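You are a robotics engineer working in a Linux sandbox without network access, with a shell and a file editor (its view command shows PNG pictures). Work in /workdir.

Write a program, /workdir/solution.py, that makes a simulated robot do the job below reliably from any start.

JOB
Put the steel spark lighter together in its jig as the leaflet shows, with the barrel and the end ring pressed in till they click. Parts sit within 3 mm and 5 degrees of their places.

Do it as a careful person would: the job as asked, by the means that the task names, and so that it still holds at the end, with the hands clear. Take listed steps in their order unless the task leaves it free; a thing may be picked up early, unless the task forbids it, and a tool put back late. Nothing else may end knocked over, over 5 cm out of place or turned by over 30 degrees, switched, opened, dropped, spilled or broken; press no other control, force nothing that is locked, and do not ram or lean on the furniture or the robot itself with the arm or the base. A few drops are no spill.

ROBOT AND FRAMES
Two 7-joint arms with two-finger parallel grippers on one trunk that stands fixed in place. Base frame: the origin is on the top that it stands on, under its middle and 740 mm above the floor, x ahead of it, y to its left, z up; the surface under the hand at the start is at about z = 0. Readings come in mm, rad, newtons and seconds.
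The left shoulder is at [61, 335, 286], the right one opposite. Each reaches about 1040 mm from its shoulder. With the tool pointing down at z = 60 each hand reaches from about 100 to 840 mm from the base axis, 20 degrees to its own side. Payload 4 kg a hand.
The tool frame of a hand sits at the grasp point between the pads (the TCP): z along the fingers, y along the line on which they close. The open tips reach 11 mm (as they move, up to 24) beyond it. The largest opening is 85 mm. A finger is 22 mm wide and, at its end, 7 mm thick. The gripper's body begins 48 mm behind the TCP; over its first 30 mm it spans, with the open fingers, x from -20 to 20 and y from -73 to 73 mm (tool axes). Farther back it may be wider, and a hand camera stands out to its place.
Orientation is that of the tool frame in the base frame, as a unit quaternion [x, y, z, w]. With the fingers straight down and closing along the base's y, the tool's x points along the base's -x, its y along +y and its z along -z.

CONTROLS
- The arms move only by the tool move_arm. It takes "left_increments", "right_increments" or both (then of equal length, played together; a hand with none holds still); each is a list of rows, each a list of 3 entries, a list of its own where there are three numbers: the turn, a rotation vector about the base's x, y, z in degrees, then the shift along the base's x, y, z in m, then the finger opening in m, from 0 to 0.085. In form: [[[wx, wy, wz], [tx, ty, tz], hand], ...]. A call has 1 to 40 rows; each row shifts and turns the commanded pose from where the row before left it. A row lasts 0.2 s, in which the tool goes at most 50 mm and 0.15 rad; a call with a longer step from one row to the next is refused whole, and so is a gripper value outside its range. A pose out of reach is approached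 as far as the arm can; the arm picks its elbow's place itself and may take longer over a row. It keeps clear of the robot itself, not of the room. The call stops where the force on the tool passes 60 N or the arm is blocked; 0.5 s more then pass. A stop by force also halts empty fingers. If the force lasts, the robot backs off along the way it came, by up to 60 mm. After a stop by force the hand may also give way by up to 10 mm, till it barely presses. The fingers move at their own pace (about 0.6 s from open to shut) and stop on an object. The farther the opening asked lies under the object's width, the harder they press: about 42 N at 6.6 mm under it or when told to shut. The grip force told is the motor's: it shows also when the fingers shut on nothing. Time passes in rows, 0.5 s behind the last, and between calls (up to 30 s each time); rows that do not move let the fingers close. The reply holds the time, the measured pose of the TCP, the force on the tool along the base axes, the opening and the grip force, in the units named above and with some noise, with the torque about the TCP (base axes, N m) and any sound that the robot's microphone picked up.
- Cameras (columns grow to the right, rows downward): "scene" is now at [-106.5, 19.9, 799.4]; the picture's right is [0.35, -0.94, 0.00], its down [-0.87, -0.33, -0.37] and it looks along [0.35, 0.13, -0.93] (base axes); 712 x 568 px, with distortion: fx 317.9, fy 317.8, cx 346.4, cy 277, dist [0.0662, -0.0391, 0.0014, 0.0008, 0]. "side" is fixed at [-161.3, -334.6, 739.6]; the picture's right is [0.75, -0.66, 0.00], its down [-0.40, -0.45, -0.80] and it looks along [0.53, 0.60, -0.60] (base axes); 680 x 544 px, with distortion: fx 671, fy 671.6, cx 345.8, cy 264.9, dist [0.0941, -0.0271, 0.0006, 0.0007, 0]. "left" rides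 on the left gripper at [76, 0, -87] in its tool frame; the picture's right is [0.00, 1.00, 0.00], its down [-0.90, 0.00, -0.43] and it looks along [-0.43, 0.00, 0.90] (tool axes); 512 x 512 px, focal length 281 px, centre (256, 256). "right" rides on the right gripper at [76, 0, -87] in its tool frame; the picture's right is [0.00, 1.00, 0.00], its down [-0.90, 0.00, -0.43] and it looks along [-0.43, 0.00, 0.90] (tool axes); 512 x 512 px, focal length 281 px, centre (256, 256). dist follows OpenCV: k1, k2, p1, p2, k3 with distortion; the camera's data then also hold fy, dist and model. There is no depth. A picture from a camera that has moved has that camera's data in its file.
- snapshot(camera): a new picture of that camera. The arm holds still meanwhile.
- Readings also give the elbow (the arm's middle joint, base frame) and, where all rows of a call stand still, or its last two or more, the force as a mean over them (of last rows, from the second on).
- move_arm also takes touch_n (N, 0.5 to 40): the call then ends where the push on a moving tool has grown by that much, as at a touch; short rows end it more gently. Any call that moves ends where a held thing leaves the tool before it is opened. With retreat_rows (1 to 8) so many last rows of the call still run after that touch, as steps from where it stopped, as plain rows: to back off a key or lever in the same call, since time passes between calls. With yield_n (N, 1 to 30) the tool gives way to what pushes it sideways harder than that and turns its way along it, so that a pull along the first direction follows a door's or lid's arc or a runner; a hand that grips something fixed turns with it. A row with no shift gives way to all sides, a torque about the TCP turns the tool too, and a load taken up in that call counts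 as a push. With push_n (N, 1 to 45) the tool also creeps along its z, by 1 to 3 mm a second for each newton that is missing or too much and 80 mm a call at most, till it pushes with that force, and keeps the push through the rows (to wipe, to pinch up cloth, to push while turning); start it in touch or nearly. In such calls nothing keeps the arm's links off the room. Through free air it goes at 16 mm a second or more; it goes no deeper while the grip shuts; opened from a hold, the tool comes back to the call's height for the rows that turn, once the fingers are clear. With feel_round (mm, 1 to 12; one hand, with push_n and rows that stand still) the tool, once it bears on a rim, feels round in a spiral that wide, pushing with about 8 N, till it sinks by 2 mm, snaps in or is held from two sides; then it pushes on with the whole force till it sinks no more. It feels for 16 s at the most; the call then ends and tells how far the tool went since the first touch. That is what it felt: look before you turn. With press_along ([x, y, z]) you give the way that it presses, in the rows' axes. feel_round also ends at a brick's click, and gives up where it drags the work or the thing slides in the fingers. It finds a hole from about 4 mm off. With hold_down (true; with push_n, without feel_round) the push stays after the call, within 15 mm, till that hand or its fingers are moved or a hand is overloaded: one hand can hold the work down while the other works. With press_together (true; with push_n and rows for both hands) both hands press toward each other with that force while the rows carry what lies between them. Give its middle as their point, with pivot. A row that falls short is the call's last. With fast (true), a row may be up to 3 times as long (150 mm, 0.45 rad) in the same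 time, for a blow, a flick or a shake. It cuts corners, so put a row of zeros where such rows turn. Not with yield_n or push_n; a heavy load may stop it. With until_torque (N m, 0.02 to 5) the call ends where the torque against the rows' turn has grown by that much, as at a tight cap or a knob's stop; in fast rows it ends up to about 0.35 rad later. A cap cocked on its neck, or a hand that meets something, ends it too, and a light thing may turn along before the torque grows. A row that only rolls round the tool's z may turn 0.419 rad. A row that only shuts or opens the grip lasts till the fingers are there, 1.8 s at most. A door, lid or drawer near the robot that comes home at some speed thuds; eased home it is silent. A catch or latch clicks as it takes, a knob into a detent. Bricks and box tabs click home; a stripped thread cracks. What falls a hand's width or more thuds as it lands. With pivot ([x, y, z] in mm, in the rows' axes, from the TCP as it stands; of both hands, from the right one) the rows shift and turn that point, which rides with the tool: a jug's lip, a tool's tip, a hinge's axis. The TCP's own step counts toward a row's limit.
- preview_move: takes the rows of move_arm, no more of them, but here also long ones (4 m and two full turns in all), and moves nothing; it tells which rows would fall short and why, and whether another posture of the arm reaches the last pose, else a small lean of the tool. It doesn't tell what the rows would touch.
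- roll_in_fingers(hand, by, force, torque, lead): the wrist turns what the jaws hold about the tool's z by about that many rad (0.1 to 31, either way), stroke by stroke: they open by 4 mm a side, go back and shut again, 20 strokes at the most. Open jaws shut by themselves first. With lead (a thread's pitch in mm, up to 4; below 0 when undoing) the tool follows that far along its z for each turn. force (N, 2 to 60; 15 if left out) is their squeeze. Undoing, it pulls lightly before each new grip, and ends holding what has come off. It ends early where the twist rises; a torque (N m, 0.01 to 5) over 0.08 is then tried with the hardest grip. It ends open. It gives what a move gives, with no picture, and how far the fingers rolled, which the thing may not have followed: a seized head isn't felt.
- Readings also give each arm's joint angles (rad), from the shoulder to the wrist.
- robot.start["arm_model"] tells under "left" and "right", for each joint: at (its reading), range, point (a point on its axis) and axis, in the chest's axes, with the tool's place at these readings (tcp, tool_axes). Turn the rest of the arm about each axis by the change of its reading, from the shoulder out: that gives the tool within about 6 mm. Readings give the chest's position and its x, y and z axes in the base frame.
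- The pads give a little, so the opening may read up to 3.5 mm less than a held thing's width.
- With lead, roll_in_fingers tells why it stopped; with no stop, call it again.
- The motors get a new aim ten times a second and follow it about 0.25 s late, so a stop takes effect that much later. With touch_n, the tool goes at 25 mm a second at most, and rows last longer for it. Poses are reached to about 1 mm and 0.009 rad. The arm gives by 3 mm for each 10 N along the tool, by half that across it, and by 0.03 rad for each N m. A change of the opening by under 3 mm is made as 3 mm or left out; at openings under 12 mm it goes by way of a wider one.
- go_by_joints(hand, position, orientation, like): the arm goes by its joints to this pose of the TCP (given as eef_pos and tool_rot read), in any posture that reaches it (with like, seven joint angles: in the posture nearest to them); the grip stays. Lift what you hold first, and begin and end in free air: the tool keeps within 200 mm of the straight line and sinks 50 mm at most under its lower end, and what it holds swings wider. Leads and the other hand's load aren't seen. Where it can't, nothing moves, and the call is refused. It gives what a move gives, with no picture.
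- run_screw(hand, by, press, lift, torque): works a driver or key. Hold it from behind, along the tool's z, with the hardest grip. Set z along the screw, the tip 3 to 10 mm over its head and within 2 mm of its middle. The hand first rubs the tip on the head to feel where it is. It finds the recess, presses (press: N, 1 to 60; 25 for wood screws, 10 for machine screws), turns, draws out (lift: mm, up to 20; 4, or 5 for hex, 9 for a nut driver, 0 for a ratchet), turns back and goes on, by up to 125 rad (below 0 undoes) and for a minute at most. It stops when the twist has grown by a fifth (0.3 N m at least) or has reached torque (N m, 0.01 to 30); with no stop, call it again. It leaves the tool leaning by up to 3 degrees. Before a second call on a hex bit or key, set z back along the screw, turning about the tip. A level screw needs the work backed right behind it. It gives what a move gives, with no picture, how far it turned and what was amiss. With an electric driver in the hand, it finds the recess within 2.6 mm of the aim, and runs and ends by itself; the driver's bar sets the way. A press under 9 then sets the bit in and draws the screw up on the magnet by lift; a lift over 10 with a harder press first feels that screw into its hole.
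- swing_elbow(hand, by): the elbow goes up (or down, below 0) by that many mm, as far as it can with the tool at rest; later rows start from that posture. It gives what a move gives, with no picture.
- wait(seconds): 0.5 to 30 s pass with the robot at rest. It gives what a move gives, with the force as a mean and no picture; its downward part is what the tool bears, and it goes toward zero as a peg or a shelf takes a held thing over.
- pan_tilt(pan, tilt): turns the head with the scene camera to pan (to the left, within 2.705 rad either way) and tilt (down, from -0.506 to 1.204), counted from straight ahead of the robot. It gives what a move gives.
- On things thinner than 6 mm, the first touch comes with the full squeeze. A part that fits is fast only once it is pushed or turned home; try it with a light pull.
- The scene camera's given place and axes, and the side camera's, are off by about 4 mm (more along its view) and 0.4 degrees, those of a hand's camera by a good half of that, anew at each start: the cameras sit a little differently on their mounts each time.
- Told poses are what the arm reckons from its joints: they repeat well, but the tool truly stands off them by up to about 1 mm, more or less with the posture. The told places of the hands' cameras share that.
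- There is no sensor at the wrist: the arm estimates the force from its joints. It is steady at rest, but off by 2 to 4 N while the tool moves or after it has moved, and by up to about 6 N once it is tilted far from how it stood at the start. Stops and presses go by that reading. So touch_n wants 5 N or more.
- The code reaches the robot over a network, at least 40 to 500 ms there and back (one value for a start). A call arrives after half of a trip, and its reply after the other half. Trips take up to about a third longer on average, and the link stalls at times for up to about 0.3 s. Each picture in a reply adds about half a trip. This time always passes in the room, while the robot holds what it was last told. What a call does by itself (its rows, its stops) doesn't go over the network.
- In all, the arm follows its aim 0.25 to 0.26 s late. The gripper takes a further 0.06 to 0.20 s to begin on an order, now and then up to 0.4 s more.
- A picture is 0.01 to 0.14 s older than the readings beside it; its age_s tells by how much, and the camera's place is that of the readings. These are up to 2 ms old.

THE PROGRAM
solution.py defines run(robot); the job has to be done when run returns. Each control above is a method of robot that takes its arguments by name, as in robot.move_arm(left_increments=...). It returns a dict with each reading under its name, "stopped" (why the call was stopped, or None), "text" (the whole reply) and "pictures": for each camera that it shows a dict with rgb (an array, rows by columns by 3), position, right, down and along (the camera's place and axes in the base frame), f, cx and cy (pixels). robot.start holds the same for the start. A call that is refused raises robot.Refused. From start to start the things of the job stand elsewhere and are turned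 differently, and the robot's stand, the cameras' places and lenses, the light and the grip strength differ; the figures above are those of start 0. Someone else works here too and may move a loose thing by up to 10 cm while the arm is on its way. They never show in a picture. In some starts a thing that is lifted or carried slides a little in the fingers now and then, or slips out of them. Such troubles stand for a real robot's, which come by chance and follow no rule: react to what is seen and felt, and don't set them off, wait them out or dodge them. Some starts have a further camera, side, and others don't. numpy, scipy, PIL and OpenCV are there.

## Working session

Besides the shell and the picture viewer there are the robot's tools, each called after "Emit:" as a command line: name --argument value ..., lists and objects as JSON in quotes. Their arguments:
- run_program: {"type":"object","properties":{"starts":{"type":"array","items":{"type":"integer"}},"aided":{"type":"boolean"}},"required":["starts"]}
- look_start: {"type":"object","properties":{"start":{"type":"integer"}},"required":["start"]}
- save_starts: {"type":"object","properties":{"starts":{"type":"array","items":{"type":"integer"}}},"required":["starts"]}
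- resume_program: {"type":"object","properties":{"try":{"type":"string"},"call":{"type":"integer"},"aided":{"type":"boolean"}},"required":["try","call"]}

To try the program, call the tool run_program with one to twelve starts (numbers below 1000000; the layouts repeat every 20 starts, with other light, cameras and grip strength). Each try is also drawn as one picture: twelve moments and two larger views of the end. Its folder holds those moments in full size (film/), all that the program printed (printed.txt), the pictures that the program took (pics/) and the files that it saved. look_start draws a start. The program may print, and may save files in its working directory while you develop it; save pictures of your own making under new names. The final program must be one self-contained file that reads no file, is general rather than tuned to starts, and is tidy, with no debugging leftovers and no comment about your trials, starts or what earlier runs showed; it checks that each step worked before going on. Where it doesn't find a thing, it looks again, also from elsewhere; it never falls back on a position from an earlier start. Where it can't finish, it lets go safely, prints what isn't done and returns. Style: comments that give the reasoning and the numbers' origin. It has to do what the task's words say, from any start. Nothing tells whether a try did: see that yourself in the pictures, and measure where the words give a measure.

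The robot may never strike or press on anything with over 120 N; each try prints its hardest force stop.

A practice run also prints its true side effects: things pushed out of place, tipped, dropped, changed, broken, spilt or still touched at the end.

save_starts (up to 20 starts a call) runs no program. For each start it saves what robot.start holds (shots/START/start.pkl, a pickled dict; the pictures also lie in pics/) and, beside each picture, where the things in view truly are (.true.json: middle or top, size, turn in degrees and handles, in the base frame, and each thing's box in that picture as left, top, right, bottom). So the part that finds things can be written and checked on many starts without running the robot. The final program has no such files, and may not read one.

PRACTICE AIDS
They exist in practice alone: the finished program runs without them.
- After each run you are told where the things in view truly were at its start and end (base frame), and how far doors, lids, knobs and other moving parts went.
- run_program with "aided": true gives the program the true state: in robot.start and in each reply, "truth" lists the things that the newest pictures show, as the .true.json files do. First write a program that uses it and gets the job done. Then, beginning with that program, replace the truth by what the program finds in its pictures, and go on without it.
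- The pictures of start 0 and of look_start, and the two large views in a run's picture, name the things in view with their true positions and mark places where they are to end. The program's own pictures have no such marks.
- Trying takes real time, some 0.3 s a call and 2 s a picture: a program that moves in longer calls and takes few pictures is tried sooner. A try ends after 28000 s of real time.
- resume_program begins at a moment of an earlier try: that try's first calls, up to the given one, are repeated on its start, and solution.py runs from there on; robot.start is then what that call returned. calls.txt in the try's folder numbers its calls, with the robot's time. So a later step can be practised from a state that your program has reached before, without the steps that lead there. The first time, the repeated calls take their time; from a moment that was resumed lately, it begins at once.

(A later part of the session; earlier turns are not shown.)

View /workdir/runs/057_start310/film.png

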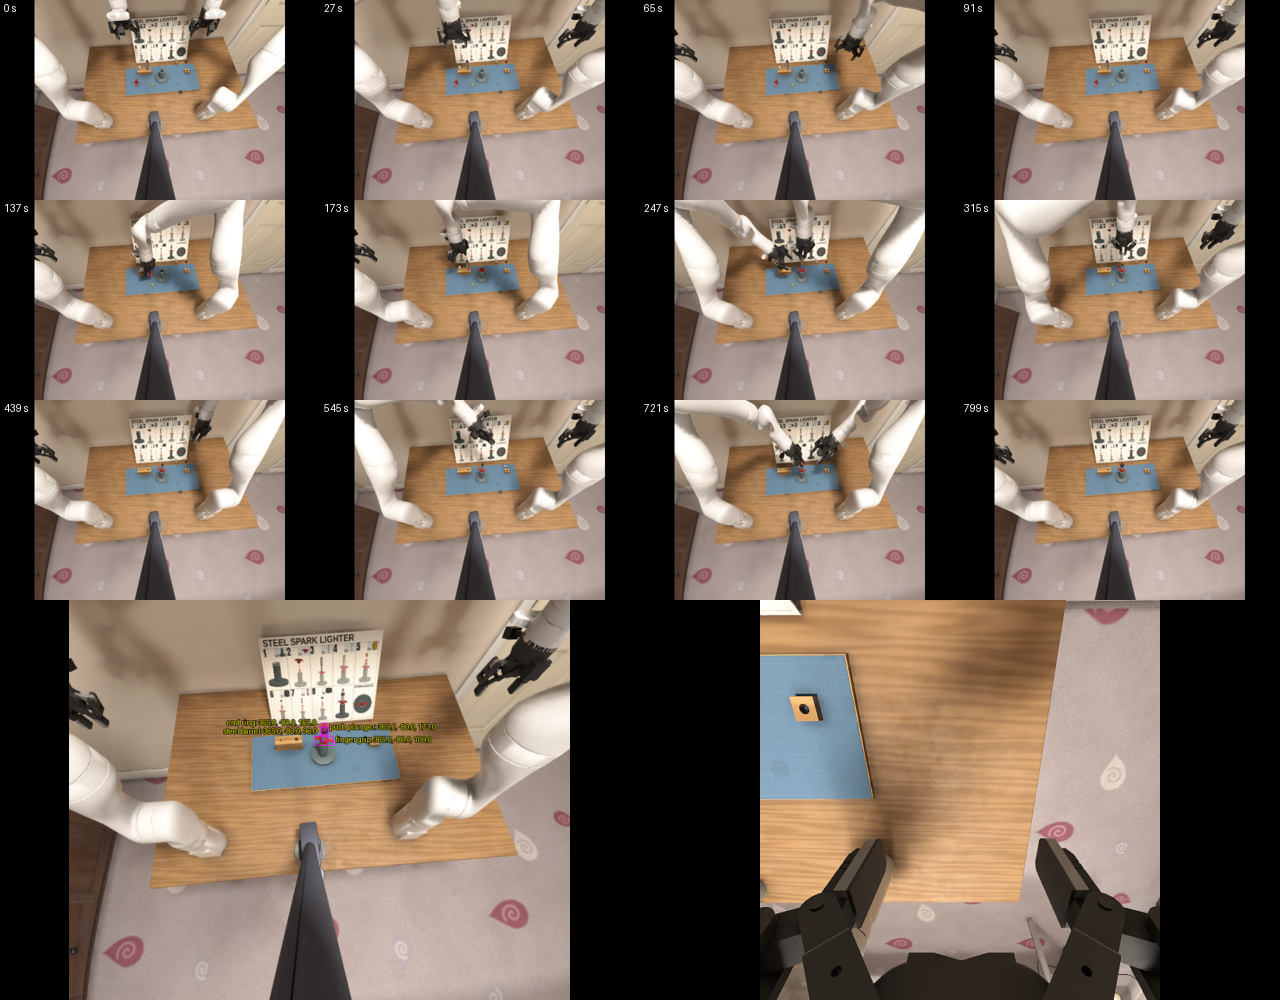

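```bash
cd /workdir && ls runs/057_start310 runs/057_start310/pics | tail -30; tail -50 runs/057_start310/calls.txt | cut -c1-220; cat dev/replay.py; cat t48.py
```

```text
413_right.json
413_right.png
421_left.json
421_left.png
422_right.json
422_right.png
423_left.json
423_left.png
424_right.json
424_right.png
431_left.json
431_left.png
432_right.json
432_right.png
433_left.json
433_left.png
434_right.json
434_right.png
435_left.json
435_left.png
436_right.json
436_right.png
437_left.json
437_left.png
438_right.json
438_right.png
439_left.json
439_left.png
440_right.json
440_right.png
348 718.3 s snapshot
349 721.0 s move_arm
350 722.6 s move_arm
351 724.1 s move_arm
352 725.7 s move_arm
353 728.5 s move_arm
354 730.0 s move_arm
355 732.4 s move_arm
356 732.5 s snapshot
357 732.6 s snapshot
358 736.3 s move_arm
359 738.8 s move_arm
360 741.6 s move_arm
361 744.3 s move_arm
362 746.9 s move_arm
363 747.0 s snapshot
364 747.1 s snapshot
365 750.3 s move_arm
366 753.6 s move_arm
367 756.8 s move_arm
368 759.7 s move_arm
369 760.7 s move_arm
370 763.5 s move_arm
371 763.5 s snapshot
372 763.7 s snapshot
373 764.6 s snapshot
374 764.7 s snapshot
375 767.2 s move_arm
376 771.6 s move_arm
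377 773.2 s move_arm
378 774.3 s move_arm
379 775.7 s move_arm
380 778.6 s move_arm
381 778.7 s snapshot
382 778.8 s snapshot
383 779.6 s snapshot
384 779.8 s snapshot
385 780.5 s snapshot
386 780.6 s snapshot
387 781.4 s snapshot
388 781.5 s snapshot
389 782.3 s snapshot
390 782.4 s snapshot
391 785.1 s move_arm
392 787.4 s move_arm
393 788.2 s move_arm
394 789.0 s move_arm
395 793.5 s move_arm
396 796.1 s move_arm
397 798.7 s move_arm
"""Replay the looking of a clean run from its pictures alone."""
from dev.ut import *
def replay(S,run,start):
    class Rb:
        class Refused(Exception): pass
    r=Rb(); r.start=pickle.load(open(f'shots/{start%20}/start.pkl','rb'))
    r.start['pictures']={'scene':pic(f'runs/{run}/pics/000_scene.png')}
    files=[f for f in sorted(glob.glob(f'runs/{run}/pics/*.png'),key=lambda f:int(f.split('/')[-1].split('_')[0])) if '/000_' not in f]
    def put(a,T):
        a.readings[a.side+'_eef_pos']=T[:3,3].copy(); a.readings[a.side+'_tool_rot']=S.Rotation.from_matrix(T[:3,:3]).as_quat()
        a.readings[a.side+'_elbow']=a.posture(T)[0]; a.readings[a.side+'_finger_gap']=85; a.aim=T
    def look(a):
        f=files.pop(0); side=f.split('_')[-1][:-4]; a=a if a.side==side else a.other
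        p=pic(f); C=S.frame(np.column_stack([p[k] for k in('right','down','along')]),p['position'])
        M=S.frame(S.Rotation.from_matrix(np.column_stack([(0,1,0),(-.9026,0,-.4305),(-.4305,0,.9026)])).as_matrix(),S.LENS)
        put(a,C@S.inv(M))
        v=S.View(p,a.mount,[S.Body('hand',S.hand_shape(85).solids[:9],a.T)]+a.other.bodies(),a.tint); a.tint=a.tint or v.tint; v.file=f; SEEN.append(v); return v
    S.Arm.look=look; S.Arm.travel=put; S.Arm.park=lambda a:put(a,a.home); S.Arm.rise=lambda a,*k:None
    return S.Job(r),files
SEEN=[]
from dev.ut import *
S=load_src(); run=sys.argv[1]; c=np.array(list(map(float,sys.argv[2].split(',')))); half=float(sys.argv[3]); ims=[]
for n in sys.argv[4:]:
    f=glob.glob(f'runs/{run}/pics/{int(n):03d}_*.png')[0]; v=S.View(pic(f))
    ims.append(overlay(S,v,[S.SHAPES['slug'].at(S.shift(c))],f.split('/')[-1],300,plain=True,half=half*v.scale(c)))
mont(ims,'a.png',4)
```

```bash
cd /workdir && ls runs/057_start310/pics/*.png | sed 's/.*\///' | tr '\n' ' '; python3 t48.py 057_start310 365,-80,125 60 404 405 412 413 421 422 423 424 431 432 439 440
```

```text
000_left.png 000_right.png 000_scene.png 000_side.png 017_left.png 019_right.png 029_left.png 033_left.png 037_left.png 042_right.png 047_right.png 052_right.png 059_left.png 062_right.png 069_right.png 071_right.png 075_right.png 089_right.png 090_left.png 092_right.png 093_left.png 099_right.png 100_left.png 105_right.png 108_right.png 110_right.png 122_left.png 124_right.png 128_right.png 130_right.png 132_right.png 142_right.png 143_left.png 146_right.png 148_left.png 159_right.png 160_left.png 168_right.png 169_left.png 175_left.png 177_left.png 179_left.png 188_left.png 189_right.png 191_left.png 192_right.png 198_left.png 199_right.png 202_left.png 203_right.png 212_left.png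 214_left.png 216_left.png 219_left.png 227_left.png 228_right.png 231_left.png 232_right.png 235_left.png 236_right.png 244_left.png 250_right.png 252_right.png 259_right.png 269_right.png 270_left.png 272_right.png 273_left.png 276_right.png 277_left.png 286_right.png 289_right.png 291_right.png 300_left.png 314_left.png 316_right.png 319_right.png 321_right.png 325_right.png 334_right.png 335_left.png 337_right.png 338_left.png 345_right.png 346_left.png 349_right.png 350_left.png 358_right.png 359_left.png 366_right.png 367_left.png 372_left.png 374_left.png 377_left.png 386_left.png 387_right.png 390_left.png 391_right.png 395_left.png 396_right.png 405_left.png 406_right.png 412_left.png 413_right.png 421_left.png 422_right.png 423_left.png 424_right.png 431_left.png 432_right.png 433_left.png 434_right.png 435_left.png 436_right.png 437_left.png 438_right.png 439_left.png 440_right.png Traceback (most recent call last):
  File "/workdir/t48.py", line 4, in <module>
    f=glob.glob(f'runs/{run}/pics/{int(n):03d}_*.png')[0]; v=S.View(pic(f))
      ~~~~~~~~~~~~~~~~~~~~~~~~~~~~~~~~~~~~~~~~~~~~~~~~^^^
IndexError: list index out of range
```

```bash
cd /workdir && python3 t48.py 057_start310 365,-80,125 60 142 143 146 148 159 160 168 169 198 199 244 300 366 367 412 413 423 424 431 432
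```

```text
(no output)
```

View /workdir/a.png

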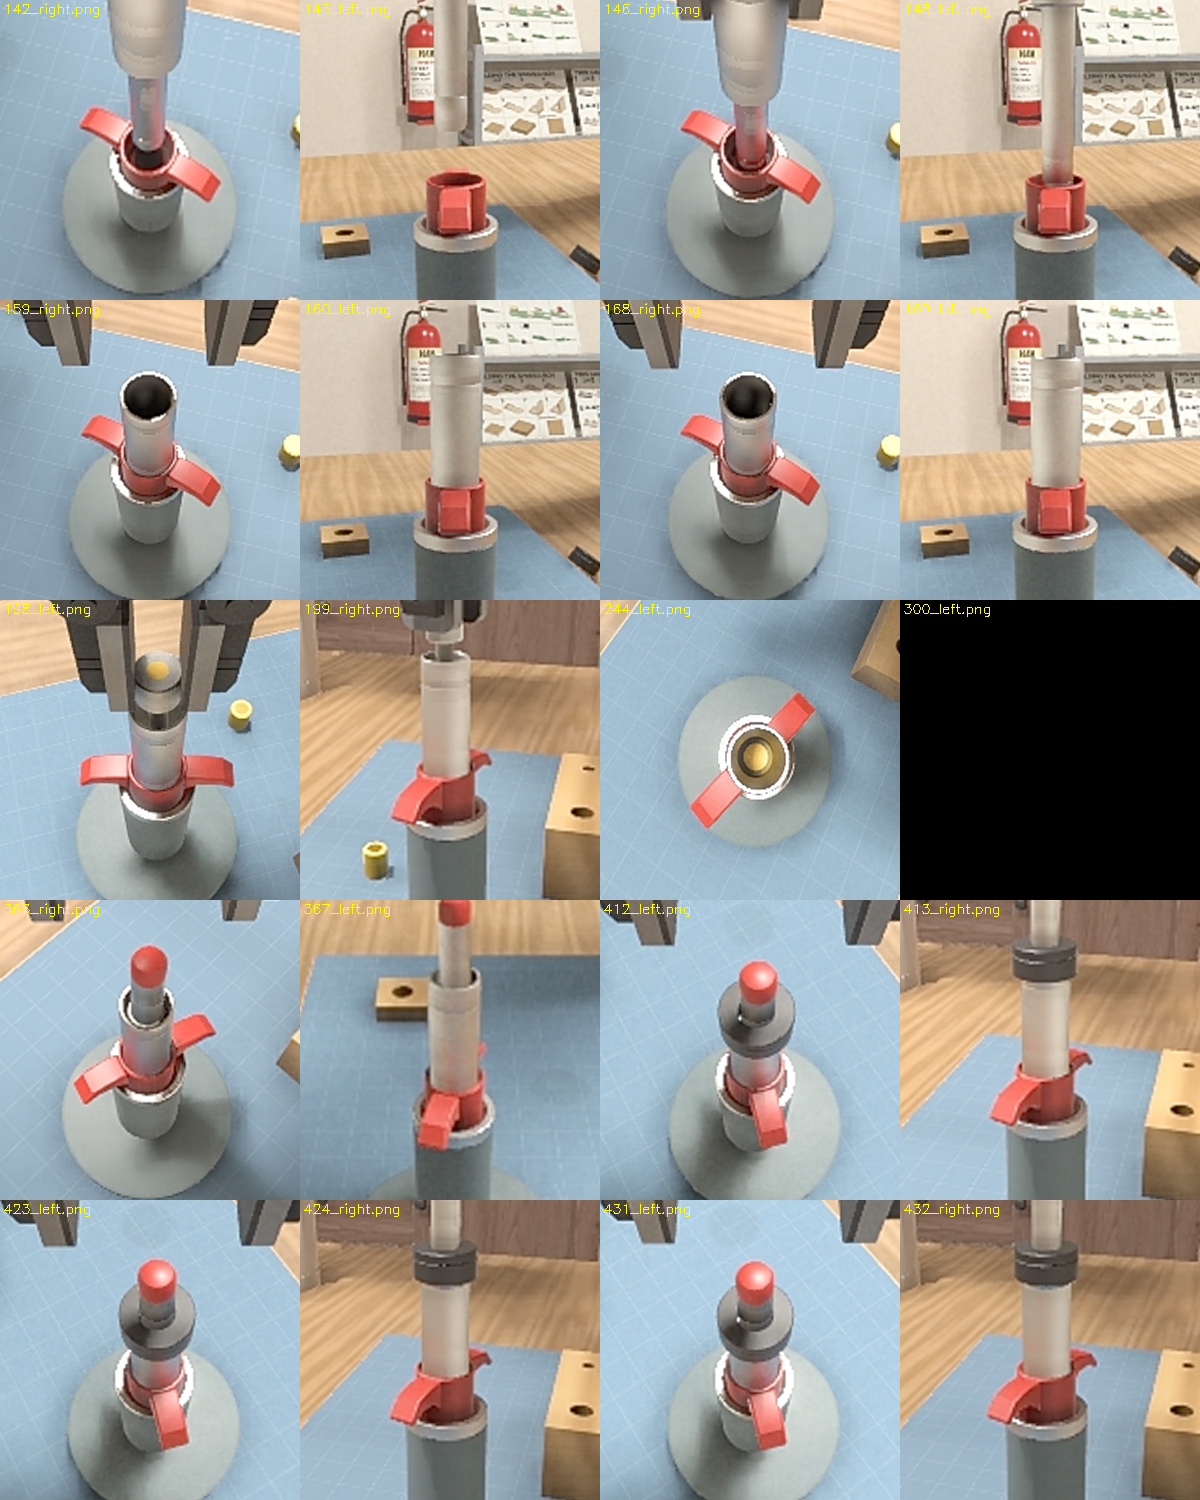

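```bash
cd /workdir && cat src/30_fit.py; cat dev/ut.py
```

```text
# --------------------------------------------------------------------------
# Pictures, and fitting bodies to their edges
# --------------------------------------------------------------------------

def ramp(values, zero, one):
    return np.clip((values - zero) / (one - zero), 0, 1)


def colour_classes(rgb, tint):
    """How blue, red, yellow, grey and black each pixel is, from 0 to 1, and the board's tint.

    Ratios of the channels don't change in shade. With the board's blue set to a
    warmth of -0.48, wood reads +0.5 and steel, black and white about 0; red has
    a greenness under -0.2, yellow over 0.12, and all else about 0. `tint` is the
    board's warmth and greenness in an earlier picture of this camera. Without
    it, the board has to show: it is then known as the coldest thing in sight.
    """
    r, g, b = np.moveaxis(np.log(cv2.GaussianBlur(rgb, (0, 0), 0.8) + 6), 2, 0)
    warmth, green, lit = r - b, g - (r + b) / 2, g > min(np.log(60), np.median(g) - 0.2)
    board = lit & (warmth < 0.2 + (tint[0] if tint else np.percentile(warmth[lit], 1)))
    if board.sum() > 1000 or not tint:
        tint = np.median(warmth[board]), np.median(green[board])
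    warmth, green = warmth - tint[0] - 0.48, green - tint[1] + 0.02
    red, yellow = ramp(green, -0.12, -0.24), ramp(green, 0.08, 0.16)
    plain = 1 - np.maximum(red, yellow)
    grey = ramp(np.abs(warmth + 0.02), 0.33, 0.23) * plain
    # Black takes on the tint of what lies round it, but has under half its
    # brightness; where it shines it is grey.
    brightness = cv2.GaussianBlur(rgb.max(2), (0, 0), 0.8)
    relative = brightness / (cv2.medianBlur(np.uint8(brightness), 71) + 1.0)
    return {"blue": ramp(warmth, -0.28, -0.38) * plain, "red": red, "yellow": yellow, "grey": grey,
            "black": np.maximum(ramp(relative, 0.58, 0.45) * plain, grey)}, tint


class View:
    """A picture with its camera's pose. `screens` are the bodies that may hide things."""

    def __init__(self, picture, mount=None, screens=(), tint=None):
        self.f, self.centre = picture["f"], np.array([picture["cx"], picture["cy"]]) - 0.5
        self.rgb = picture["rgb"].astype(np.float32)
        if "dist" in picture:
            lens = np.array([[self.f, 0, self.centre[0]], [0, self.f, self.centre[1]], [0, 0, 1]])
            self.rgb = cv2.undistort(self.rgb, lens, np.array(picture["dist"], float))
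        axes = np.column_stack([picture[k] for k in ("right", "down", "along")])
        self.told = frame(Rotation.from_matrix(axes).as_matrix(), picture["position"])
        self.T = self.told if mount is None else self.told @ mount
        self.screens = list(screens)
        self.colours, self.tint = colour_classes(self.rgb, tint)
        # Light smoothing takes out the grain; slopes are taken relative to the
        # brightness, so that an edge counts alike in light and in shade.
        smooth = cv2.GaussianBlur(self.rgb, (0, 0), 0.6)
        self.slopes = [cv2.Scharr(smooth, -1, dx, 1 - dx) / 32 for dx in (1, 0)]
        self.level = cv2.GaussianBlur(self.rgb.mean(2), (0, 0), 2.5) + 25

    @property
    def eye(self):
        return self.T[:3, 3]

    def project(self, points):
        local = apply(inv(self.T), points)
        return self.centre + self.f * local[..., :2] / np.maximum(local[..., 2:], 1)

    def ray(self, pixels):
        flat = (np.asarray(pixels, float) - self.centre) / self.f
        return unit(np.concatenate([flat, np.ones_like(flat[..., :1])], -1) @ self.T[:3, :3].T)

    def miss(self, pixel, point):
        """By how much the pixel's ray misses the point."""
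        return np.linalg.norm(np.cross(point - self.eye, self.ray(pixel)))

    def on_level(self, pixels, z):
        """Where the pixels' rays meet the height z."""
        ray = self.ray(pixels)
        return self.eye + ray * (z - self.eye[2]) / np.minimum(ray[..., 2:], -0.05)

    def scale(self, point):
        """Pixels to a millimetre at that point."""
        return self.f / max(apply(inv(self.T), point)[2], 1)

    def cover(self, bodies):
        """A mask of the pixels that the bodies cover, each solid taken as convex."""
        mask = np.zeros(self.rgb.shape[:2], np.uint8)
        for body in bodies:
            for solid in body.solids:
                points = apply(body.T, solid.corners)
                points = points[(points - self.eye) @ self.T[:3, 2] > 20]
                if len(points) > 2:
                    cv2.fillConvexPoly(mask, cv2.convexHull(np.int32(self.project(points) * 8)), 1, shift=3)
        return mask

    def sees(self, points, bodies):
        """Which points lie in the picture with none of the bodies in front of them."""
        pixels = self.project(points)
        seen = np.all((pixels > 4) & (pixels < np.array(self.rgb.shape[1::-1]) - 5), 1)
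        # Steps of 1 mm near the point catch the thinnest wall, the barrel's 1.5 mm.
        steps = np.r_[0.7:30:1.0, 30:170:2.5, 170:np.linalg.norm(self.eye - points.mean(0)) - 60:4]
        towards = unit(self.eye - points)
        for body in bodies:
            size = np.linalg.norm(body.high - body.low) / 2
            live = seen & (np.linalg.norm(np.cross(body.middle - points, towards), axis=1) < size)
            if live.any():
                away = np.linalg.norm(body.middle - points[live], axis=1)
                near = steps[(steps > away.min() - size) & (steps < away.max() + size)]
                trail = points[live, None] + near[:, None] * towards[live, None]
                blocked = body.distance(trail.reshape(-1, 3), 0) < -0.12
                seen[live] = ~blocked.reshape(live.sum(), len(near)).any(1)
        return seen


def sample(image, pixels):
    pixels = pixels.astype(np.float32)
    return cv2.remap(image, pixels[..., 0], pixels[..., 1], cv2.INTER_CUBIC, borderMode=cv2.BORDER_REPLICATE)


class Trace:
    """A body's visible edge points in one view, with the picture's edges across each of them."""

    def __init__(self, view, body, others, width):
        self.view, self.body = view, body
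        # A point every 2 pixels or so; big bodies get a few hundred in all.
        step = max(2 / view.scale(body.middle), np.linalg.norm(body.high - body.low) / 120)
        eye = apply(inv(body.T), view.eye)
        curves = [c for s in body.solids for c in s.edges(eye, step)]
        points = apply(body.T, np.vstack([c[0] for c in curves]))
        tangents = np.vstack([c[1] for c in curves]) @ body.T[:3, :3].T
        seen = view.sees(points, [body] + others + view.screens)
        self.points, tangents = points[seen], tangents[seen]
        self.count = len(self.points)
        if not self.count:
            return
        self.pixels = view.project(self.points)
        along = unit(view.project(self.points + 0.1 * tangents) - self.pixels)
        self.normals = np.c_[-along[:, 1], along[:, 0]]
        # How far each pixel moves across its edge for a millimetre along x, y, z.
        self.gain = np.stack([((view.project(self.points + 0.1 * e) - self.pixels) * self.normals).sum(1) * 10
                              for e in np.eye(3)], 1)
        offsets = np.arange(-width - 1, width + 1.1, 0.5)
        grid = self.pixels[:, None] + offsets[:, None] * self.normals[:, None]
        gx, gy = (sample(g, grid) for g in view.slopes)
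        across = ((gx * self.normals[:, :1, None] + gy * self.normals[:, 1:, None]) ** 2).sum(2)
        height = np.sqrt(across)
        a, b, c = height[:, :-2], height[:, 1:-1], height[:, 2:]
        self.offsets = offsets[1:-1] + 0.25 * (a - c) / np.minimum(a - 2 * b + c, -1e-6)
        # Grain gives a relative slope of about 0.02 a pixel; 0.07 counts as half an edge.
        # An edge that runs across the model's counts for nothing.
        relative = b / sample(view.level, grid[:, 1:-1])
        aligned = (across / ((gx ** 2 + gy ** 2).sum(2) + 1e-6))[:, 1:-1]
        self.strength = ((b > a) & (b >= c)) * relative ** 2 / (relative ** 2 + 0.07 ** 2) * aligned ** 3
        best = np.argsort(-self.strength, 1)[:, :int(3 + width / 2)]
        self.strength = np.take_along_axis(self.strength, best, 1)
        self.offsets = np.take_along_axis(self.offsets, best, 1).clip(-99, 99)

    def match(self, moved, sigma):
        """Weights of the picture's edges, for points that have moved by `moved` pixels."""
        return self.strength * np.exp(-0.5 * ((self.offsets - moved[..., None]) / sigma) ** 2)

    def support(self, sigma=0.8):
        """The share of the points that lie on an edge of the picture."""
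        return float(self.match(np.zeros(self.count), sigma).max(1).mean()) if self.count else 0.0

    def rows(self, pivot):
        """Pixel motion for a shift (mm) and a turn (rad) about the pivot."""
        return np.c_[self.gain, np.cross(self.points - pivot, self.gain)]


def looseness(mm, degrees, axes=None):
    """The weight matrix of a prior, from its spreads along and about three axes."""
    weights = np.diag(1 / np.r_[np.broadcast_to(mm, 3), np.radians(np.broadcast_to(degrees, 3))] ** 2)
    both = np.kron(np.eye(2), np.eye(3) if axes is None else axes[:3, :3])
    return both @ weights @ both.T


def nudge(step, pivot):
    return shift(step[:3]) @ about(pivot, frame(Rotation.from_rotvec(step[3:]).as_matrix()))


def fit(views, free, cameras=(), fixed=(), width=5):
    """Move bodies, and cameras, till the bodies' edges lie on those of the pictures.

    free:    (body, prior) pairs; the prior ties the body to the pose it came with.
    cameras: (views, prior) pairs; the views share one error of the camera's
             mount, and the prior is in the camera's axes.
    Edges are sought within `width` pixels. Returns each free body's support.
    """
    bodies = [body for body, _ in free]
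    priors = [prior for _, prior in list(free) + list(cameras)]
    prior = np.zeros((6 * len(priors),) * 2)
    for i, block in enumerate(priors):
        prior[6 * i:6 * i + 6, 6 * i:6 * i + 6] = block
    total = np.zeros(len(prior))
    for reach in (width, max(width / 2, 2.5), 2, None):
        traces = [Trace(v, b, [o for o in bodies + list(fixed) if o is not b], reach or 2)
                  for v in views for b in bodies]
        traces = [t for t in traces if t.count]
        if reach is None or not traces:
            break
        jacobians = []
        for t in traces:
            J = np.zeros((t.count, len(total)))
            i = bodies.index(t.body)
            J[:, 6 * i:6 * i + 6] = t.rows(t.body.middle)
            for i, (group, _) in enumerate(cameras, len(bodies)):
                if t.view in group:
                    J[:, 6 * i:6 * i + 6] = -t.rows(t.view.eye) @ np.kron(np.eye(2), t.view.T[:3, :3])
            jacobians.append(J)
        step = np.zeros(len(total))
        # Edges are matched softly, first from afar and then ever more closely.
        for sigma in np.geomspace(reach / 2, max(reach / 6, 0.5), 10):
            lhs, rhs = prior.copy(), -prior @ total
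            for t, J in zip(traces, jacobians):
                weights = t.match(J @ step, sigma)
                mass = weights.sum(1) + 1e-9
                # Neighbouring points err alike, so each counts for a third.
                trust = mass / (mass + 0.25) / (3 * sigma ** 2)
                lhs += J.T @ (J * trust[:, None])
                rhs += J.T @ (trust * (weights * t.offsets).sum(1) / mass)
            step = np.linalg.solve(lhs, rhs)
        total += step
        for i, body in enumerate(bodies):
            body.T = nudge(step[6 * i:6 * i + 6], body.middle) @ body.T
        for i, (group, _) in enumerate(cameras, len(bodies)):
            for view in group:
                view.T = view.T @ nudge(step[6 * i:6 * i + 6], np.zeros(3))
    return [sum(t.support() * t.count for t in traces if t.body is b)
            / max(sum(t.count for t in traces if t.body is b), 1) for b in bodies]
import glob,json,pickle,sys
import numpy as np,cv2
from mont import mont
np.set_printoptions(precision=2,suppress=True,linewidth=170)
def load_src(upto='99'):
    import types
    m=types.ModuleType('S'); src=''.join(open(f).read() for f in sorted(glob.glob('/workdir/src/*.py')) if f.split('/')[-1][:2]<=upto)
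    open('/tmp/S.py','w').write(src); exec(compile(src,'/tmp/S.py','exec'),m.__dict__); return m
def pic(path):
    d=json.load(open(path[:-4]+'.json')); d['rgb']=cv2.imread(path)[:,:,::-1].copy(); return d
def overlay(S,view,bodies,tag='',size=420,margin=10,fixed=(),rot=True,plain=False,centre=None,half=None):
    P=np.vstack([view.project(b.skin(5)) for b in bodies]); c=(P.min(0)+P.max(0))/2; h=(P.max(0)-P.min(0)).max()/2+margin
    if centre is not None: c=np.array(centre,float)
    if half is not None: h=half
    s=size/(2*h); M=np.array([[s,0,size/2-s*c[0]],[0,s,size/2-s*c[1]]])
    if rot: M=-M+[[0,0,size],[0,0,size]]
    im=cv2.warpAffine(np.ascontiguousarray(view.rgb[:,:,::-1]),M,(size,size),flags=cv2.INTER_CUBIC)
    im=(255*(im.clip(0,255)/255)**0.7).astype(np.uint8)
    if not plain:
      for b in bodies:
        t=S.Trace(view,b,[o for o in list(bodies)+list(fixed) if o is not b],2)
        if not t.count: continue
        m=t.match(np.zeros(t.count),.8).max(1)
        for p,w in zip(t.pixels@M[:,:2].T+M[:,2],m):
            cv2.circle(im,tuple(np.round(p*8).astype(int)),8,(0,255,0) if w>.35 else (255,0,255),-1,cv2.LINE_AA,3)
    cv2.putText(im,tag,(3,13),0,.45,(0,255,255),1)
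    return im
class Run:
    def __init__(s,S,d):
        s.S=S; s.d=d if d.startswith('runs') else sorted(glob.glob(f'runs/*{d}'))[-1]; s.L=pickle.load(open(s.d+'/log.pkl','rb'))
        ns=[e[1] for e in s.L if e[0]=='call' and e[2]=='snapshot']
        fs=[f for f in sorted(glob.glob(s.d+'/pics/*.png'),key=lambda f:int(f.split('/')[-1].split('_')[0])) if '/000_' not in f]
        fs=fs[-len(ns):] if len(fs)>len(ns) else fs
        s.files=dict(zip(ns,fs)); s.truth=([e[1] for e in s.L if e[0]=='truth'] or [None])[-1]
    def file(s,n): return s.files[n[0]] if n[0] else f'{s.d}/pics/000_{n[1]}.png'
    def body(s,b):
        S=s.S
        if b[0]=='hand': return S.Body('hand',S.hand_shape(int(round(b[3]))).solids[:b[2]],b[1])
        return S.SHAPES[b[0]].at(b[1].copy())
    def view(s,v):
        V=s.S.View(pic(s.file(v['n'])),screens=[s.body(b) for b in v['screens']]); V.T=v['T'].copy(); V.n=v['n']; return V
    def shots(s,tag,side=None): return [s.view(e[3]) for e in s.L if e[0]=='shot' and e[1]==tag and side in(None,e[2])]
def tomo(S,pairs,rs,zs,vis=True):
    """mean oriented edge strength on circles (r,z) of bodies; pairs=(view,body)"""
    a=np.linspace(0,2*np.pi,48,endpoint=False); Z,Rr,A=np.meshgrid(zs,rs,a,indexing='ij')
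    P=np.stack([Rr*np.cos(A),Rr*np.sin(A),Z],-1).reshape(-1,3); Tn=np.stack([-np.sin(A),np.cos(A),0*A],-1).reshape(-1,3)
    acc=0
    for v,b in pairs:
        p=v.project(S.apply(b.T,P)); t=S.unit(v.project(S.apply(b.T,P+.1*Tn))-p)
        g=p.reshape(len(zs),-1,2); gx,gy=(S.sample(s,g).reshape(-1,3) for s in v.slopes); lev=S.sample(v.level,g).reshape(-1)
        ac=np.linalg.norm(-gx*t[:,1:]+gy*t[:,:1],axis=1)/lev; al=np.linalg.norm(gx*t[:,:1]+gy*t[:,1:],axis=1)/lev
        acc=acc+np.sqrt(np.maximum(ac-al,0)).reshape(len(zs),len(rs),-1).mean(2)
    return acc/len(pairs)
def tomoimg(S,pairs,name,rr,zr,step=.2,px=24):
    rs=np.arange(*rr,step); zs=np.arange(*zr,step); m=tomo(S,pairs,rs,zs)
    from scipy.ndimage import maximum_filter
    pk=np.argwhere((m==maximum_filter(m,7))&(m>m.min()+.3*(m.max()-m.min())))
    print(name,'peaks',[(round(float(rs[j]),1),round(float(zs[i]),1),round(float(m[i,j]),2)) for i,j in sorted(pk,key=lambda q:-m[q[0],q[1]])[:9]])
    im=cv2.applyColorMap((255*(m-m.min())/(m.max()-m.min())).astype(np.uint8)[::-1],cv2.COLORMAP_INFERNO); im=cv2.resize(im,None,fx=px*step,fy=px*step,interpolation=cv2.INTER_CUBIC)
    for so in S.SHAPES[name].solids:
        if not so.y: cv2.polylines(im,[np.round(np.c_[(so.outline[:,0]-rs[0]+step/2)*px,(zs[-1]+step/2-so.outline[:,1])*px]).astype(np.int32)],True,(0,255,0),1)
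    cv2.putText(im,name,(3,13),0,.45,(255,255,255),1); return im
def calibrated(S,R,side):
    J=np.array(R.truth['jig']['centre'])*[1,1,0]+[0,0,11]
    V=R.shots('calib',side)+R.shots('survey',side); jig=S.SHAPES['jig'].at(S.shift(J+[2,-2,0]))
    s=S.fit(V,[(jig,S.looseness((5,5,.1),.05))],[(V,S.looseness((2,2,3),.3))],width=8)
    return S.inv(V[0].told)@V[0].T,jig,V,s[0],J
DATA=sorted(glob.glob('runs/009*')+glob.glob('runs/010*'))
def state(S,R,n):
    """A Job as it stood after call n (world from the last scene logged)."""
    class Rb: pass
    r=Rb(); r.start={}
    for e in R.L:
        if e[0]=='call' and e[1]<=n: r.start.update(e[4])
    J=S.Job(r); sc=[e for e in R.L if e[0]=='scene' and e[2]<=n][-1]
    for b in sc[4]: J.world[b[0]]=R.body(b)
    return J
def why(S,arm,goal):
    start=arm.aim; roll=arm.posture(start)[2]; joint=arm.sign*np.degrees(arm.read("joint angles")[6])
    swung=S.frame((S.swing(start[:3,2],goal[:3,2])@start)[:3,:3],goal[:3,3])
    spin=arm.posture(goal)[2]-(joint+S.wrap(roll-joint)+S.wrap(arm.posture(swung)[2]-roll))
    print('start',start[:3,3],'z',start[:3,2],'goal',goal[:3,3],'z',goal[:3,2],'spin %.0f roll %.0f joint %.0f -> %.0f'%(spin,roll,joint,arm.posture(goal)[2]))
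    top=max(start[2,3],goal[2,3])
    for h in [None]+list(np.arange(top,max(top,420)+1,20)):
        A,B=(T if h is None else S.shift(0,0,h-T[2,3])@T for T in (start,goal)); ac=[A]+S.eased(A,B,spin,15)
        bad={b.name:round(float(arm.room(ac,85,[b],arm.load)),1) for b in arm.obstacles() if arm.room(ac,85,[b],arm.load)<11}
        st=[arm.strain(T) for T in ac]; i=int(np.argmax(st)); T=ac[i]; e,w,r=arm.posture(T)
        print(h,'strain %.2f at %d/%d span %.0f bend %.0f roll %.0f tw %.0f'%(st[i],i,len(ac),np.linalg.norm(w-arm.shoulder),S.angle(w-e,T[:3,2]),r,S.angle(np.cross(e-arm.shoulder,w-e),np.cross(w-e,T[:3,2]))),bad)
```

```bash
cd /workdir && cat src/35_find.py; cat k3.log | tail -n +11
```

```text
# --------------------------------------------------------------------------
# Finding things in pictures
# --------------------------------------------------------------------------

# Both ends of these look and fit alike.
REVERSIBLE = ("crystal", "slug")
# These stand in the rack, at these places on the board.
RACKED = {"barrel": (62.5, 98, 11), "electrode": (62.5, 158, 11)}
# Edge support plus colour fill: the right thing scores from 0.75 (in glare) to 1.7,
# but up to 1.35 even in a wrong attitude.
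FOUND, LIKELY, SURE = 0.7, 1.1, 1.4


def square(size):
    return np.ones((size, size), np.uint8)


def spread(view, mask, z):
    """The mask's biggest patch, laid on the height z."""
    contours = cv2.findContours(mask, cv2.RETR_EXTERNAL, cv2.CHAIN_APPROX_SIMPLE)[0]
    if not contours:
        return np.zeros((0, 2), np.float32)
    return view.on_level(max(contours, key=cv2.contourArea)[:, 0], z)[:, :2].astype(np.float32)


def find_board(views):
    """The board, from the outline of its blue top; None if too little of it shows."""
    masks = [cv2.morphologyEx(np.uint8(v.colours["blue"] > 0.5), cv2.MORPH_OPEN, square(3)) for v in views]
    points = np.vstack([spread(v, cv2.morphologyEx(m, cv2.MORPH_CLOSE, square(9)), 11) for v, m in zip(views, masks)])
    if len(points) < 4:
        return None
    (x, y), (a, b), degrees = cv2.minAreaRect(points)
    if abs(min(a, b) - 240) > 40 or abs(max(a, b) - 560) > 100:
        return None
    return SHAPES["board"].at(shift(x, y, 0) @ turn(Z, wrap(degrees + 90 * (a > b), 180)))


def find_leaflet(views, board):
    """The leaflet, from the long edge on which its pale sheet stands behind the board."""
    points = []
    for view in views:
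        pixels = np.stack(np.meshgrid(*map(np.arange, view.rgb.shape[1::-1])), -1)
        x, y, _ = np.moveaxis(apply(inv(board.T), view.on_level(pixels, 0)), 2, 0)
        mask = np.uint8((view.colours["grey"] > 0.5) & (x > 115) & (np.abs(y) < 500))
        # Opening by 15 pixels (25 mm) takes off any part that leans on the sheet.
        points.append(spread(view, cv2.morphologyEx(mask, cv2.MORPH_OPEN, square(15)), 0))
    points = np.vstack(points)
    if len(points) < 4:
        return None
    hull = cv2.approxPolyDP(cv2.convexHull(points), 9, True)[:, 0]
    edges = [(a, b) for a, b in zip(hull, np.roll(hull, -1, 0)) if abs(np.linalg.norm(b - a) - 420) < 40]
    if not edges:
        return None
    a, b = min(edges, key=lambda e: (e[0] + e[1]) @ board.T[:2, 0])
    return SHAPES["leaflet"].at(shift(*(a + b) / 2, 0) @ turn(Z, wrap(heading(b - a) + 90, 180)))


def ground(world, point, without=None):
    """The height of what a part at that place would rest on."""
    tops = [0.0]
    for body in (world[name] for name in ("board", "jig") if name in world and name != without):
        x, y, _ = apply(inv(body.T), point)
        tops += [body.foot[2] + s.high[2] for s in body.solids if s.distance(np.array([[x, y, s.high[2] - 0.1]]), 1) < 0]
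    return max(tops)


def painted(body):
    """The coloured solids of a body, as a body."""
    return Body(body.name, [s for s in body.solids if s.colour], body.T)


def attitudes(name, upright):
    """The ways in which the part may stand, or else lie or lean, so close that its ends move by 8 mm."""
    shape = SHAPES[name]
    step = min(30, np.degrees(8 / np.linalg.norm(shape.corners - painted(shape).middle, axis=1).max()))
    spins = np.arange(0, 180, step) if name == "grip" else [0]
    if upright:
        return [turn(Z, s) for s in spins]
    # Besides lying flat, parts lean on the board's edge or the leaflet by about 35 or 70 degrees.
    tilts = {"grip": (90,), "jig": (), "barrel": (90,), "electrode": (90,)}.get(name, (35, 70, 90, 110, 145))
    result = [turn(Z, h) @ turn(X, t) for t in tilts if t <= 90 or name not in REVERSIBLE for h in np.arange(0, 360, step)]
    if name == "grip":
        result += [turn(Z, h) @ turn(X, 30) @ turn(Z, s) for h in range(0, 360, 45) for s in range(0, 180, 20)]
    if name in ("grip", "ring"):
        result += [turn(Z, s) @ turn(X, 180) for s in spins]
    return result


def colour_map(view, name, others):
    """Where the picture has the part's colour, leaving out what the other things explain."""
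    colour = painted(SHAPES[name]).solids[0].colour
    known = [b for b in others + view.screens if b.name not in ("table", "board", "wall")]
    if colour == "red":
        known = [b for b in known if b.name in ("grip", "plunger")]
    else:
        # The rack and the holder have dark holes, and look yellow in strong light.
        known += [Body("board", b.solids[1:], b.T) for b in others if b.name == "board" and name not in RACKED]
    return view.colours[colour] * (1 - cv2.dilate(view.cover(known), square(3)))


def likeness(views, maps, body, others, sigma=0.8):
    """Edge support, plus how well the colour fills the body's outline and stops there."""
    scores, weights = [0], [1e-9]
    for view, colours in zip(views, maps):
        trace = Trace(view, body, others, max(2, 2 * sigma))
        inside = view.cover([painted(body)])
        if trace.count < 12 or not inside.any():
            continue
        around = cv2.dilate(inside, square(9)) - cv2.dilate(inside, square(3))
        fill = cv2.mean(colours, inside)[0] - cv2.mean(colours, around)[0]
        scores.append(trace.support(sigma) + fill)
        weights.append(trace.count)
    return float(np.average(scores, weights=weights))


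def resting(body):
    """The prior of a part at rest: standing, it can only shift and spin."""
    if min(body.tilt, 180 - body.tilt) < 4:
        return looseness((4, 4, 0.7), (1, 1, 15) if body.name in RACKED else (0.3, 0.3, 15))
    return looseness((4, 4, 2), 12)


def track(views, body, world, prior=None):
    """The body fitted afresh from where it was, with its score."""
    body, others = body.at(body.T), [b for b in world.values() if b.name != body.name]
    fit(views, [(body, resting(body) if prior is None else prior)], fixed=others)
    if prior is None and 4 < body.tilt < 176:
        # Depth is what the pictures tell least well, but the part has to rest on something.
        gap = min(b.distance(body.corners, 5).min() for b in others if b.name in ("table", "board", "jig", "barrel"))
        body.T = shift(0, 0, -gap) @ body.T
        fit(views, [(body, looseness((2, 2, 0.3), 2))], fixed=others, width=3)
    return likeness(views, [colour_map(v, body.name, others) for v in views], body, others), body


def either_way_up(views, ring, world):
    """The ring as it was found or end for end, whichever shows better; its outline is the same both ways."""
    ways = [track(views, ring.at(ring.T @ about((0, 0, 6), turn(X, degrees))), world) for degrees in (0, 180)]
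    # Upright, the small hole on top puts that way ahead by 0.25. Upside down, its dark inside favours neither.
    return max(ways, key=lambda way: way[0] + 0.12 * (way[1].tilt > 165))[1]


def is_long(load):
    return load is not None and load.high[2] > 50


def pad_frame(T, held):
    """Where the pads bear, 15 mm beyond the TCP, with y on the line on which they close and z along the part."""
    across = unit(np.cross(T[:3, 1], held.axis))
    return frame(np.column_stack([across, T[:3, 1], np.cross(across, T[:3, 1])]), apply(T, 15 * Z))


def rehold(views, held, pads, others, prior):
    """The held part, fitted from the likeliest ways in which it may have slid or swung between the pads."""
    # Edges tell badly how far the plunger has slid along itself, but its red cap shows it.
    maps = [colour_map(view, held.name, others) * (held.name == "plunger") for view in views]
    # A short part has no lever to swing by, and its pictures fit about as well at 12 degrees as at none.
    slides, swings = (range(-5, 21, 5), range(-16, 17, 4)) if is_long(held) else ((-5, 0, 5, 10), [0])
    guesses = [held.at(pads @ shift(x, 0, z) @ turn(Y, degrees) @ inv(pads) @ held.T)
               for x, z, degrees in itertools.product((-5, 0, 5), slides, swings)]
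    bodies = [held.at(held.T)] + sorted(guesses, key=lambda body: likeness(views, maps, body, others, 2))[-3:]
    for i, body in enumerate(bodies):
        fit(views, [(body, prior)], fixed=others, width=6 if i else 4)
    # A part that has moved has to show clearly better than one that hasn't.
    return max(bodies, key=lambda body: likeness(views, maps, body, others) + 0.05 * (body is bodies[0]))


def patches(view, colours, shape, world):
    """The middle pixels of the colour's patches that lie on the table and could be the shape."""
    size = np.prod(np.sort(shape.high - shape.low)[1:])
    # Opening takes off the grey line, up to 4 pixels wide, where blue and wood meet.
    width = 5 if shape.solids[0].colour in ("grey", "black") else 3
    mask = cv2.morphologyEx(np.uint8(colours > 0.5), cv2.MORPH_CLOSE, square(width))
    _, _, stats, centres = cv2.connectedComponentsWithStats(cv2.morphologyEx(mask, cv2.MORPH_OPEN, square(width)))
    for area, pixel in zip(stats[1:, cv2.CC_STAT_AREA], centres[1:]):
        place = view.on_level(pixel, 20)
        on_table = place[0] > 60 and abs(place[1] - world["board"].foot[1]) < 520
        if on_table and 0.1 < area / view.scale(place) ** 2 / size < 3:
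            yield pixel


def laid(shape, T, view, pixel, world):
    """The shape in that attitude on the pixel's line of sight, as far along it as the ground allows."""
    anchor, corners = painted(shape.at(T)).middle, shape.at(T).corners
    lowest = corners[corners[:, 2] < corners[:, 2].min() + 0.3].mean(0)
    for level in {ground(world, view.on_level(pixel, z + anchor[2] - lowest[2]) + lowest - anchor, shape.name) for z in (0, 11)}:
        body = shape.at(shift(view.on_level(pixel, level + anchor[2] - lowest[2]) - anchor) @ T)
        if world["leaflet"].distance(body.corners, 0).min() > -6:
            yield body


def perched(views, name, world):
    """The best (score, body) for the part hanging askew in the barrel's mouth."""
    others = list(world.values())
    maps = [colour_map(view, name, others) for view in views]
    guesses = [SHAPES[name].at(shift(world["barrel"].top) @ turn(Z, way) @ turn(X, tilt))
               for way, tilt in itertools.product(range(0, 360, 15), (10, 20, 30))]
    return track(views, max(guesses, key=lambda body: likeness(views, maps, body, others, 2)), world)


def search(views, name, world, near=None, avoid=()):
    """The best (score, body) for the part, on any patch of its colour that is by `near` and not by the points `avoid`."""
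    shape, others = SHAPES[name], [b for b in world.values() if b.name != name]
    maps = [colour_map(v, name, others) for v in views]
    spots = [(v, pixel) for v, colours in zip(views, maps) for pixel in patches(v, colours, painted(shape), world)
             if (near is None or v.miss(pixel, near) < 45) and all(v.miss(pixel, point) > 25 for point in avoid)]
    best = (0, None)
    for upright in (True, False):
        guesses = [(likeness(views, maps, body, others, 2), i, body) for i, spot in enumerate(spots)
                   for T in attitudes(name, upright) for body in laid(shape, T, *spot, world)]
        guesses.sort(key=lambda g: -g[0])
        for _, _, body in guesses[:3 if upright else 6]:
            score, body = track(views, body, world)
            # A leaning pose has more freedom to fit, so it has to be clearly better.
            if score > best[0] + (0.1 if best[1] and not upright and best[1].tilt < 4 else 0):
                best = (score, body)
        if best[0] > (LIKELY if near is None else SURE):
            break
        spots = [spots[i] for i in list(dict.fromkeys(g[1] for g in guesses))[:3]]
    return best
210 ok t72 c260 slip grip@[324.  18.  23.]/90; down; slip grip@[308.  71.  23.]/90
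211 ok t98 c258 move grip@[ 215. -142.   12.]; slip crystal@[346.  55.  29.]/90; down; move plunger@[ 301. -103.   38.]; slip ring@[329.   2.  35.]/90
212 ok t32 c228 slip barrel@[452.  52.  20.]/90; move crystal@[187. 124.   9.]; move slug@[ 309. -190.   18.]
213 ok t29 c191 
214 ok t26 c186 move grip@[322. -50.  23.]
215 ok t27 c213 move grip@[265. 261.  23.]; move slug@[472. -32.  18.]; move plunger@[246.  94.  38.]
216 ok t43 c226 slip barrel@[417. 126.  20.]/90; move crystal@[334. 320.  20.]; move ring@[ 183. -211.    6.]
217 ok t46 c213 move grip@[451. 139.  23.]; move crystal@[251. 137.  20.]; move crystal@[241. 185.  20.]
218 ok t39 c212 move slug@[ 415. -255.   18.]; move slug@[ 422. -196.   18.]; move slug@[ 443. -136.    7.]
219 ok t84 c241 move crystal@[ 279. -288.    9.]; move slug@[ 284. -110.   18.]; move plunger@[413. -41.  38.]; slip ring@[294. 101.  17.]/180; down
220 ok t38 c200 move crystal@[162. 206.   9.]; move crystal@[161. 248.   9.]
221 ok t33 c201 move crystal@[462. -19.  20.]; move slug@[ 390. -301.    7.]
222 ok t37 c216 move crystal@[ 310. -106.   20.]; move plunger@[415.  82.  38.]; move plunger@[416. 126.  38.]
223 ok t65 c214 down; slip grip@[244. 172.  23.]/90
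224 ok t105 c248 move grip@[345. 249.  23.]; move crystal@[243. -65.  20.]; slip plunger@[340. -34.  29.]/90; down; move ring@[ 235. -250.   17.]
225 ok t38 c208 move grip@[246.  44.  23.]; move ring@[228. 105.  17.]; move ring@[287. 155.  17.]
```

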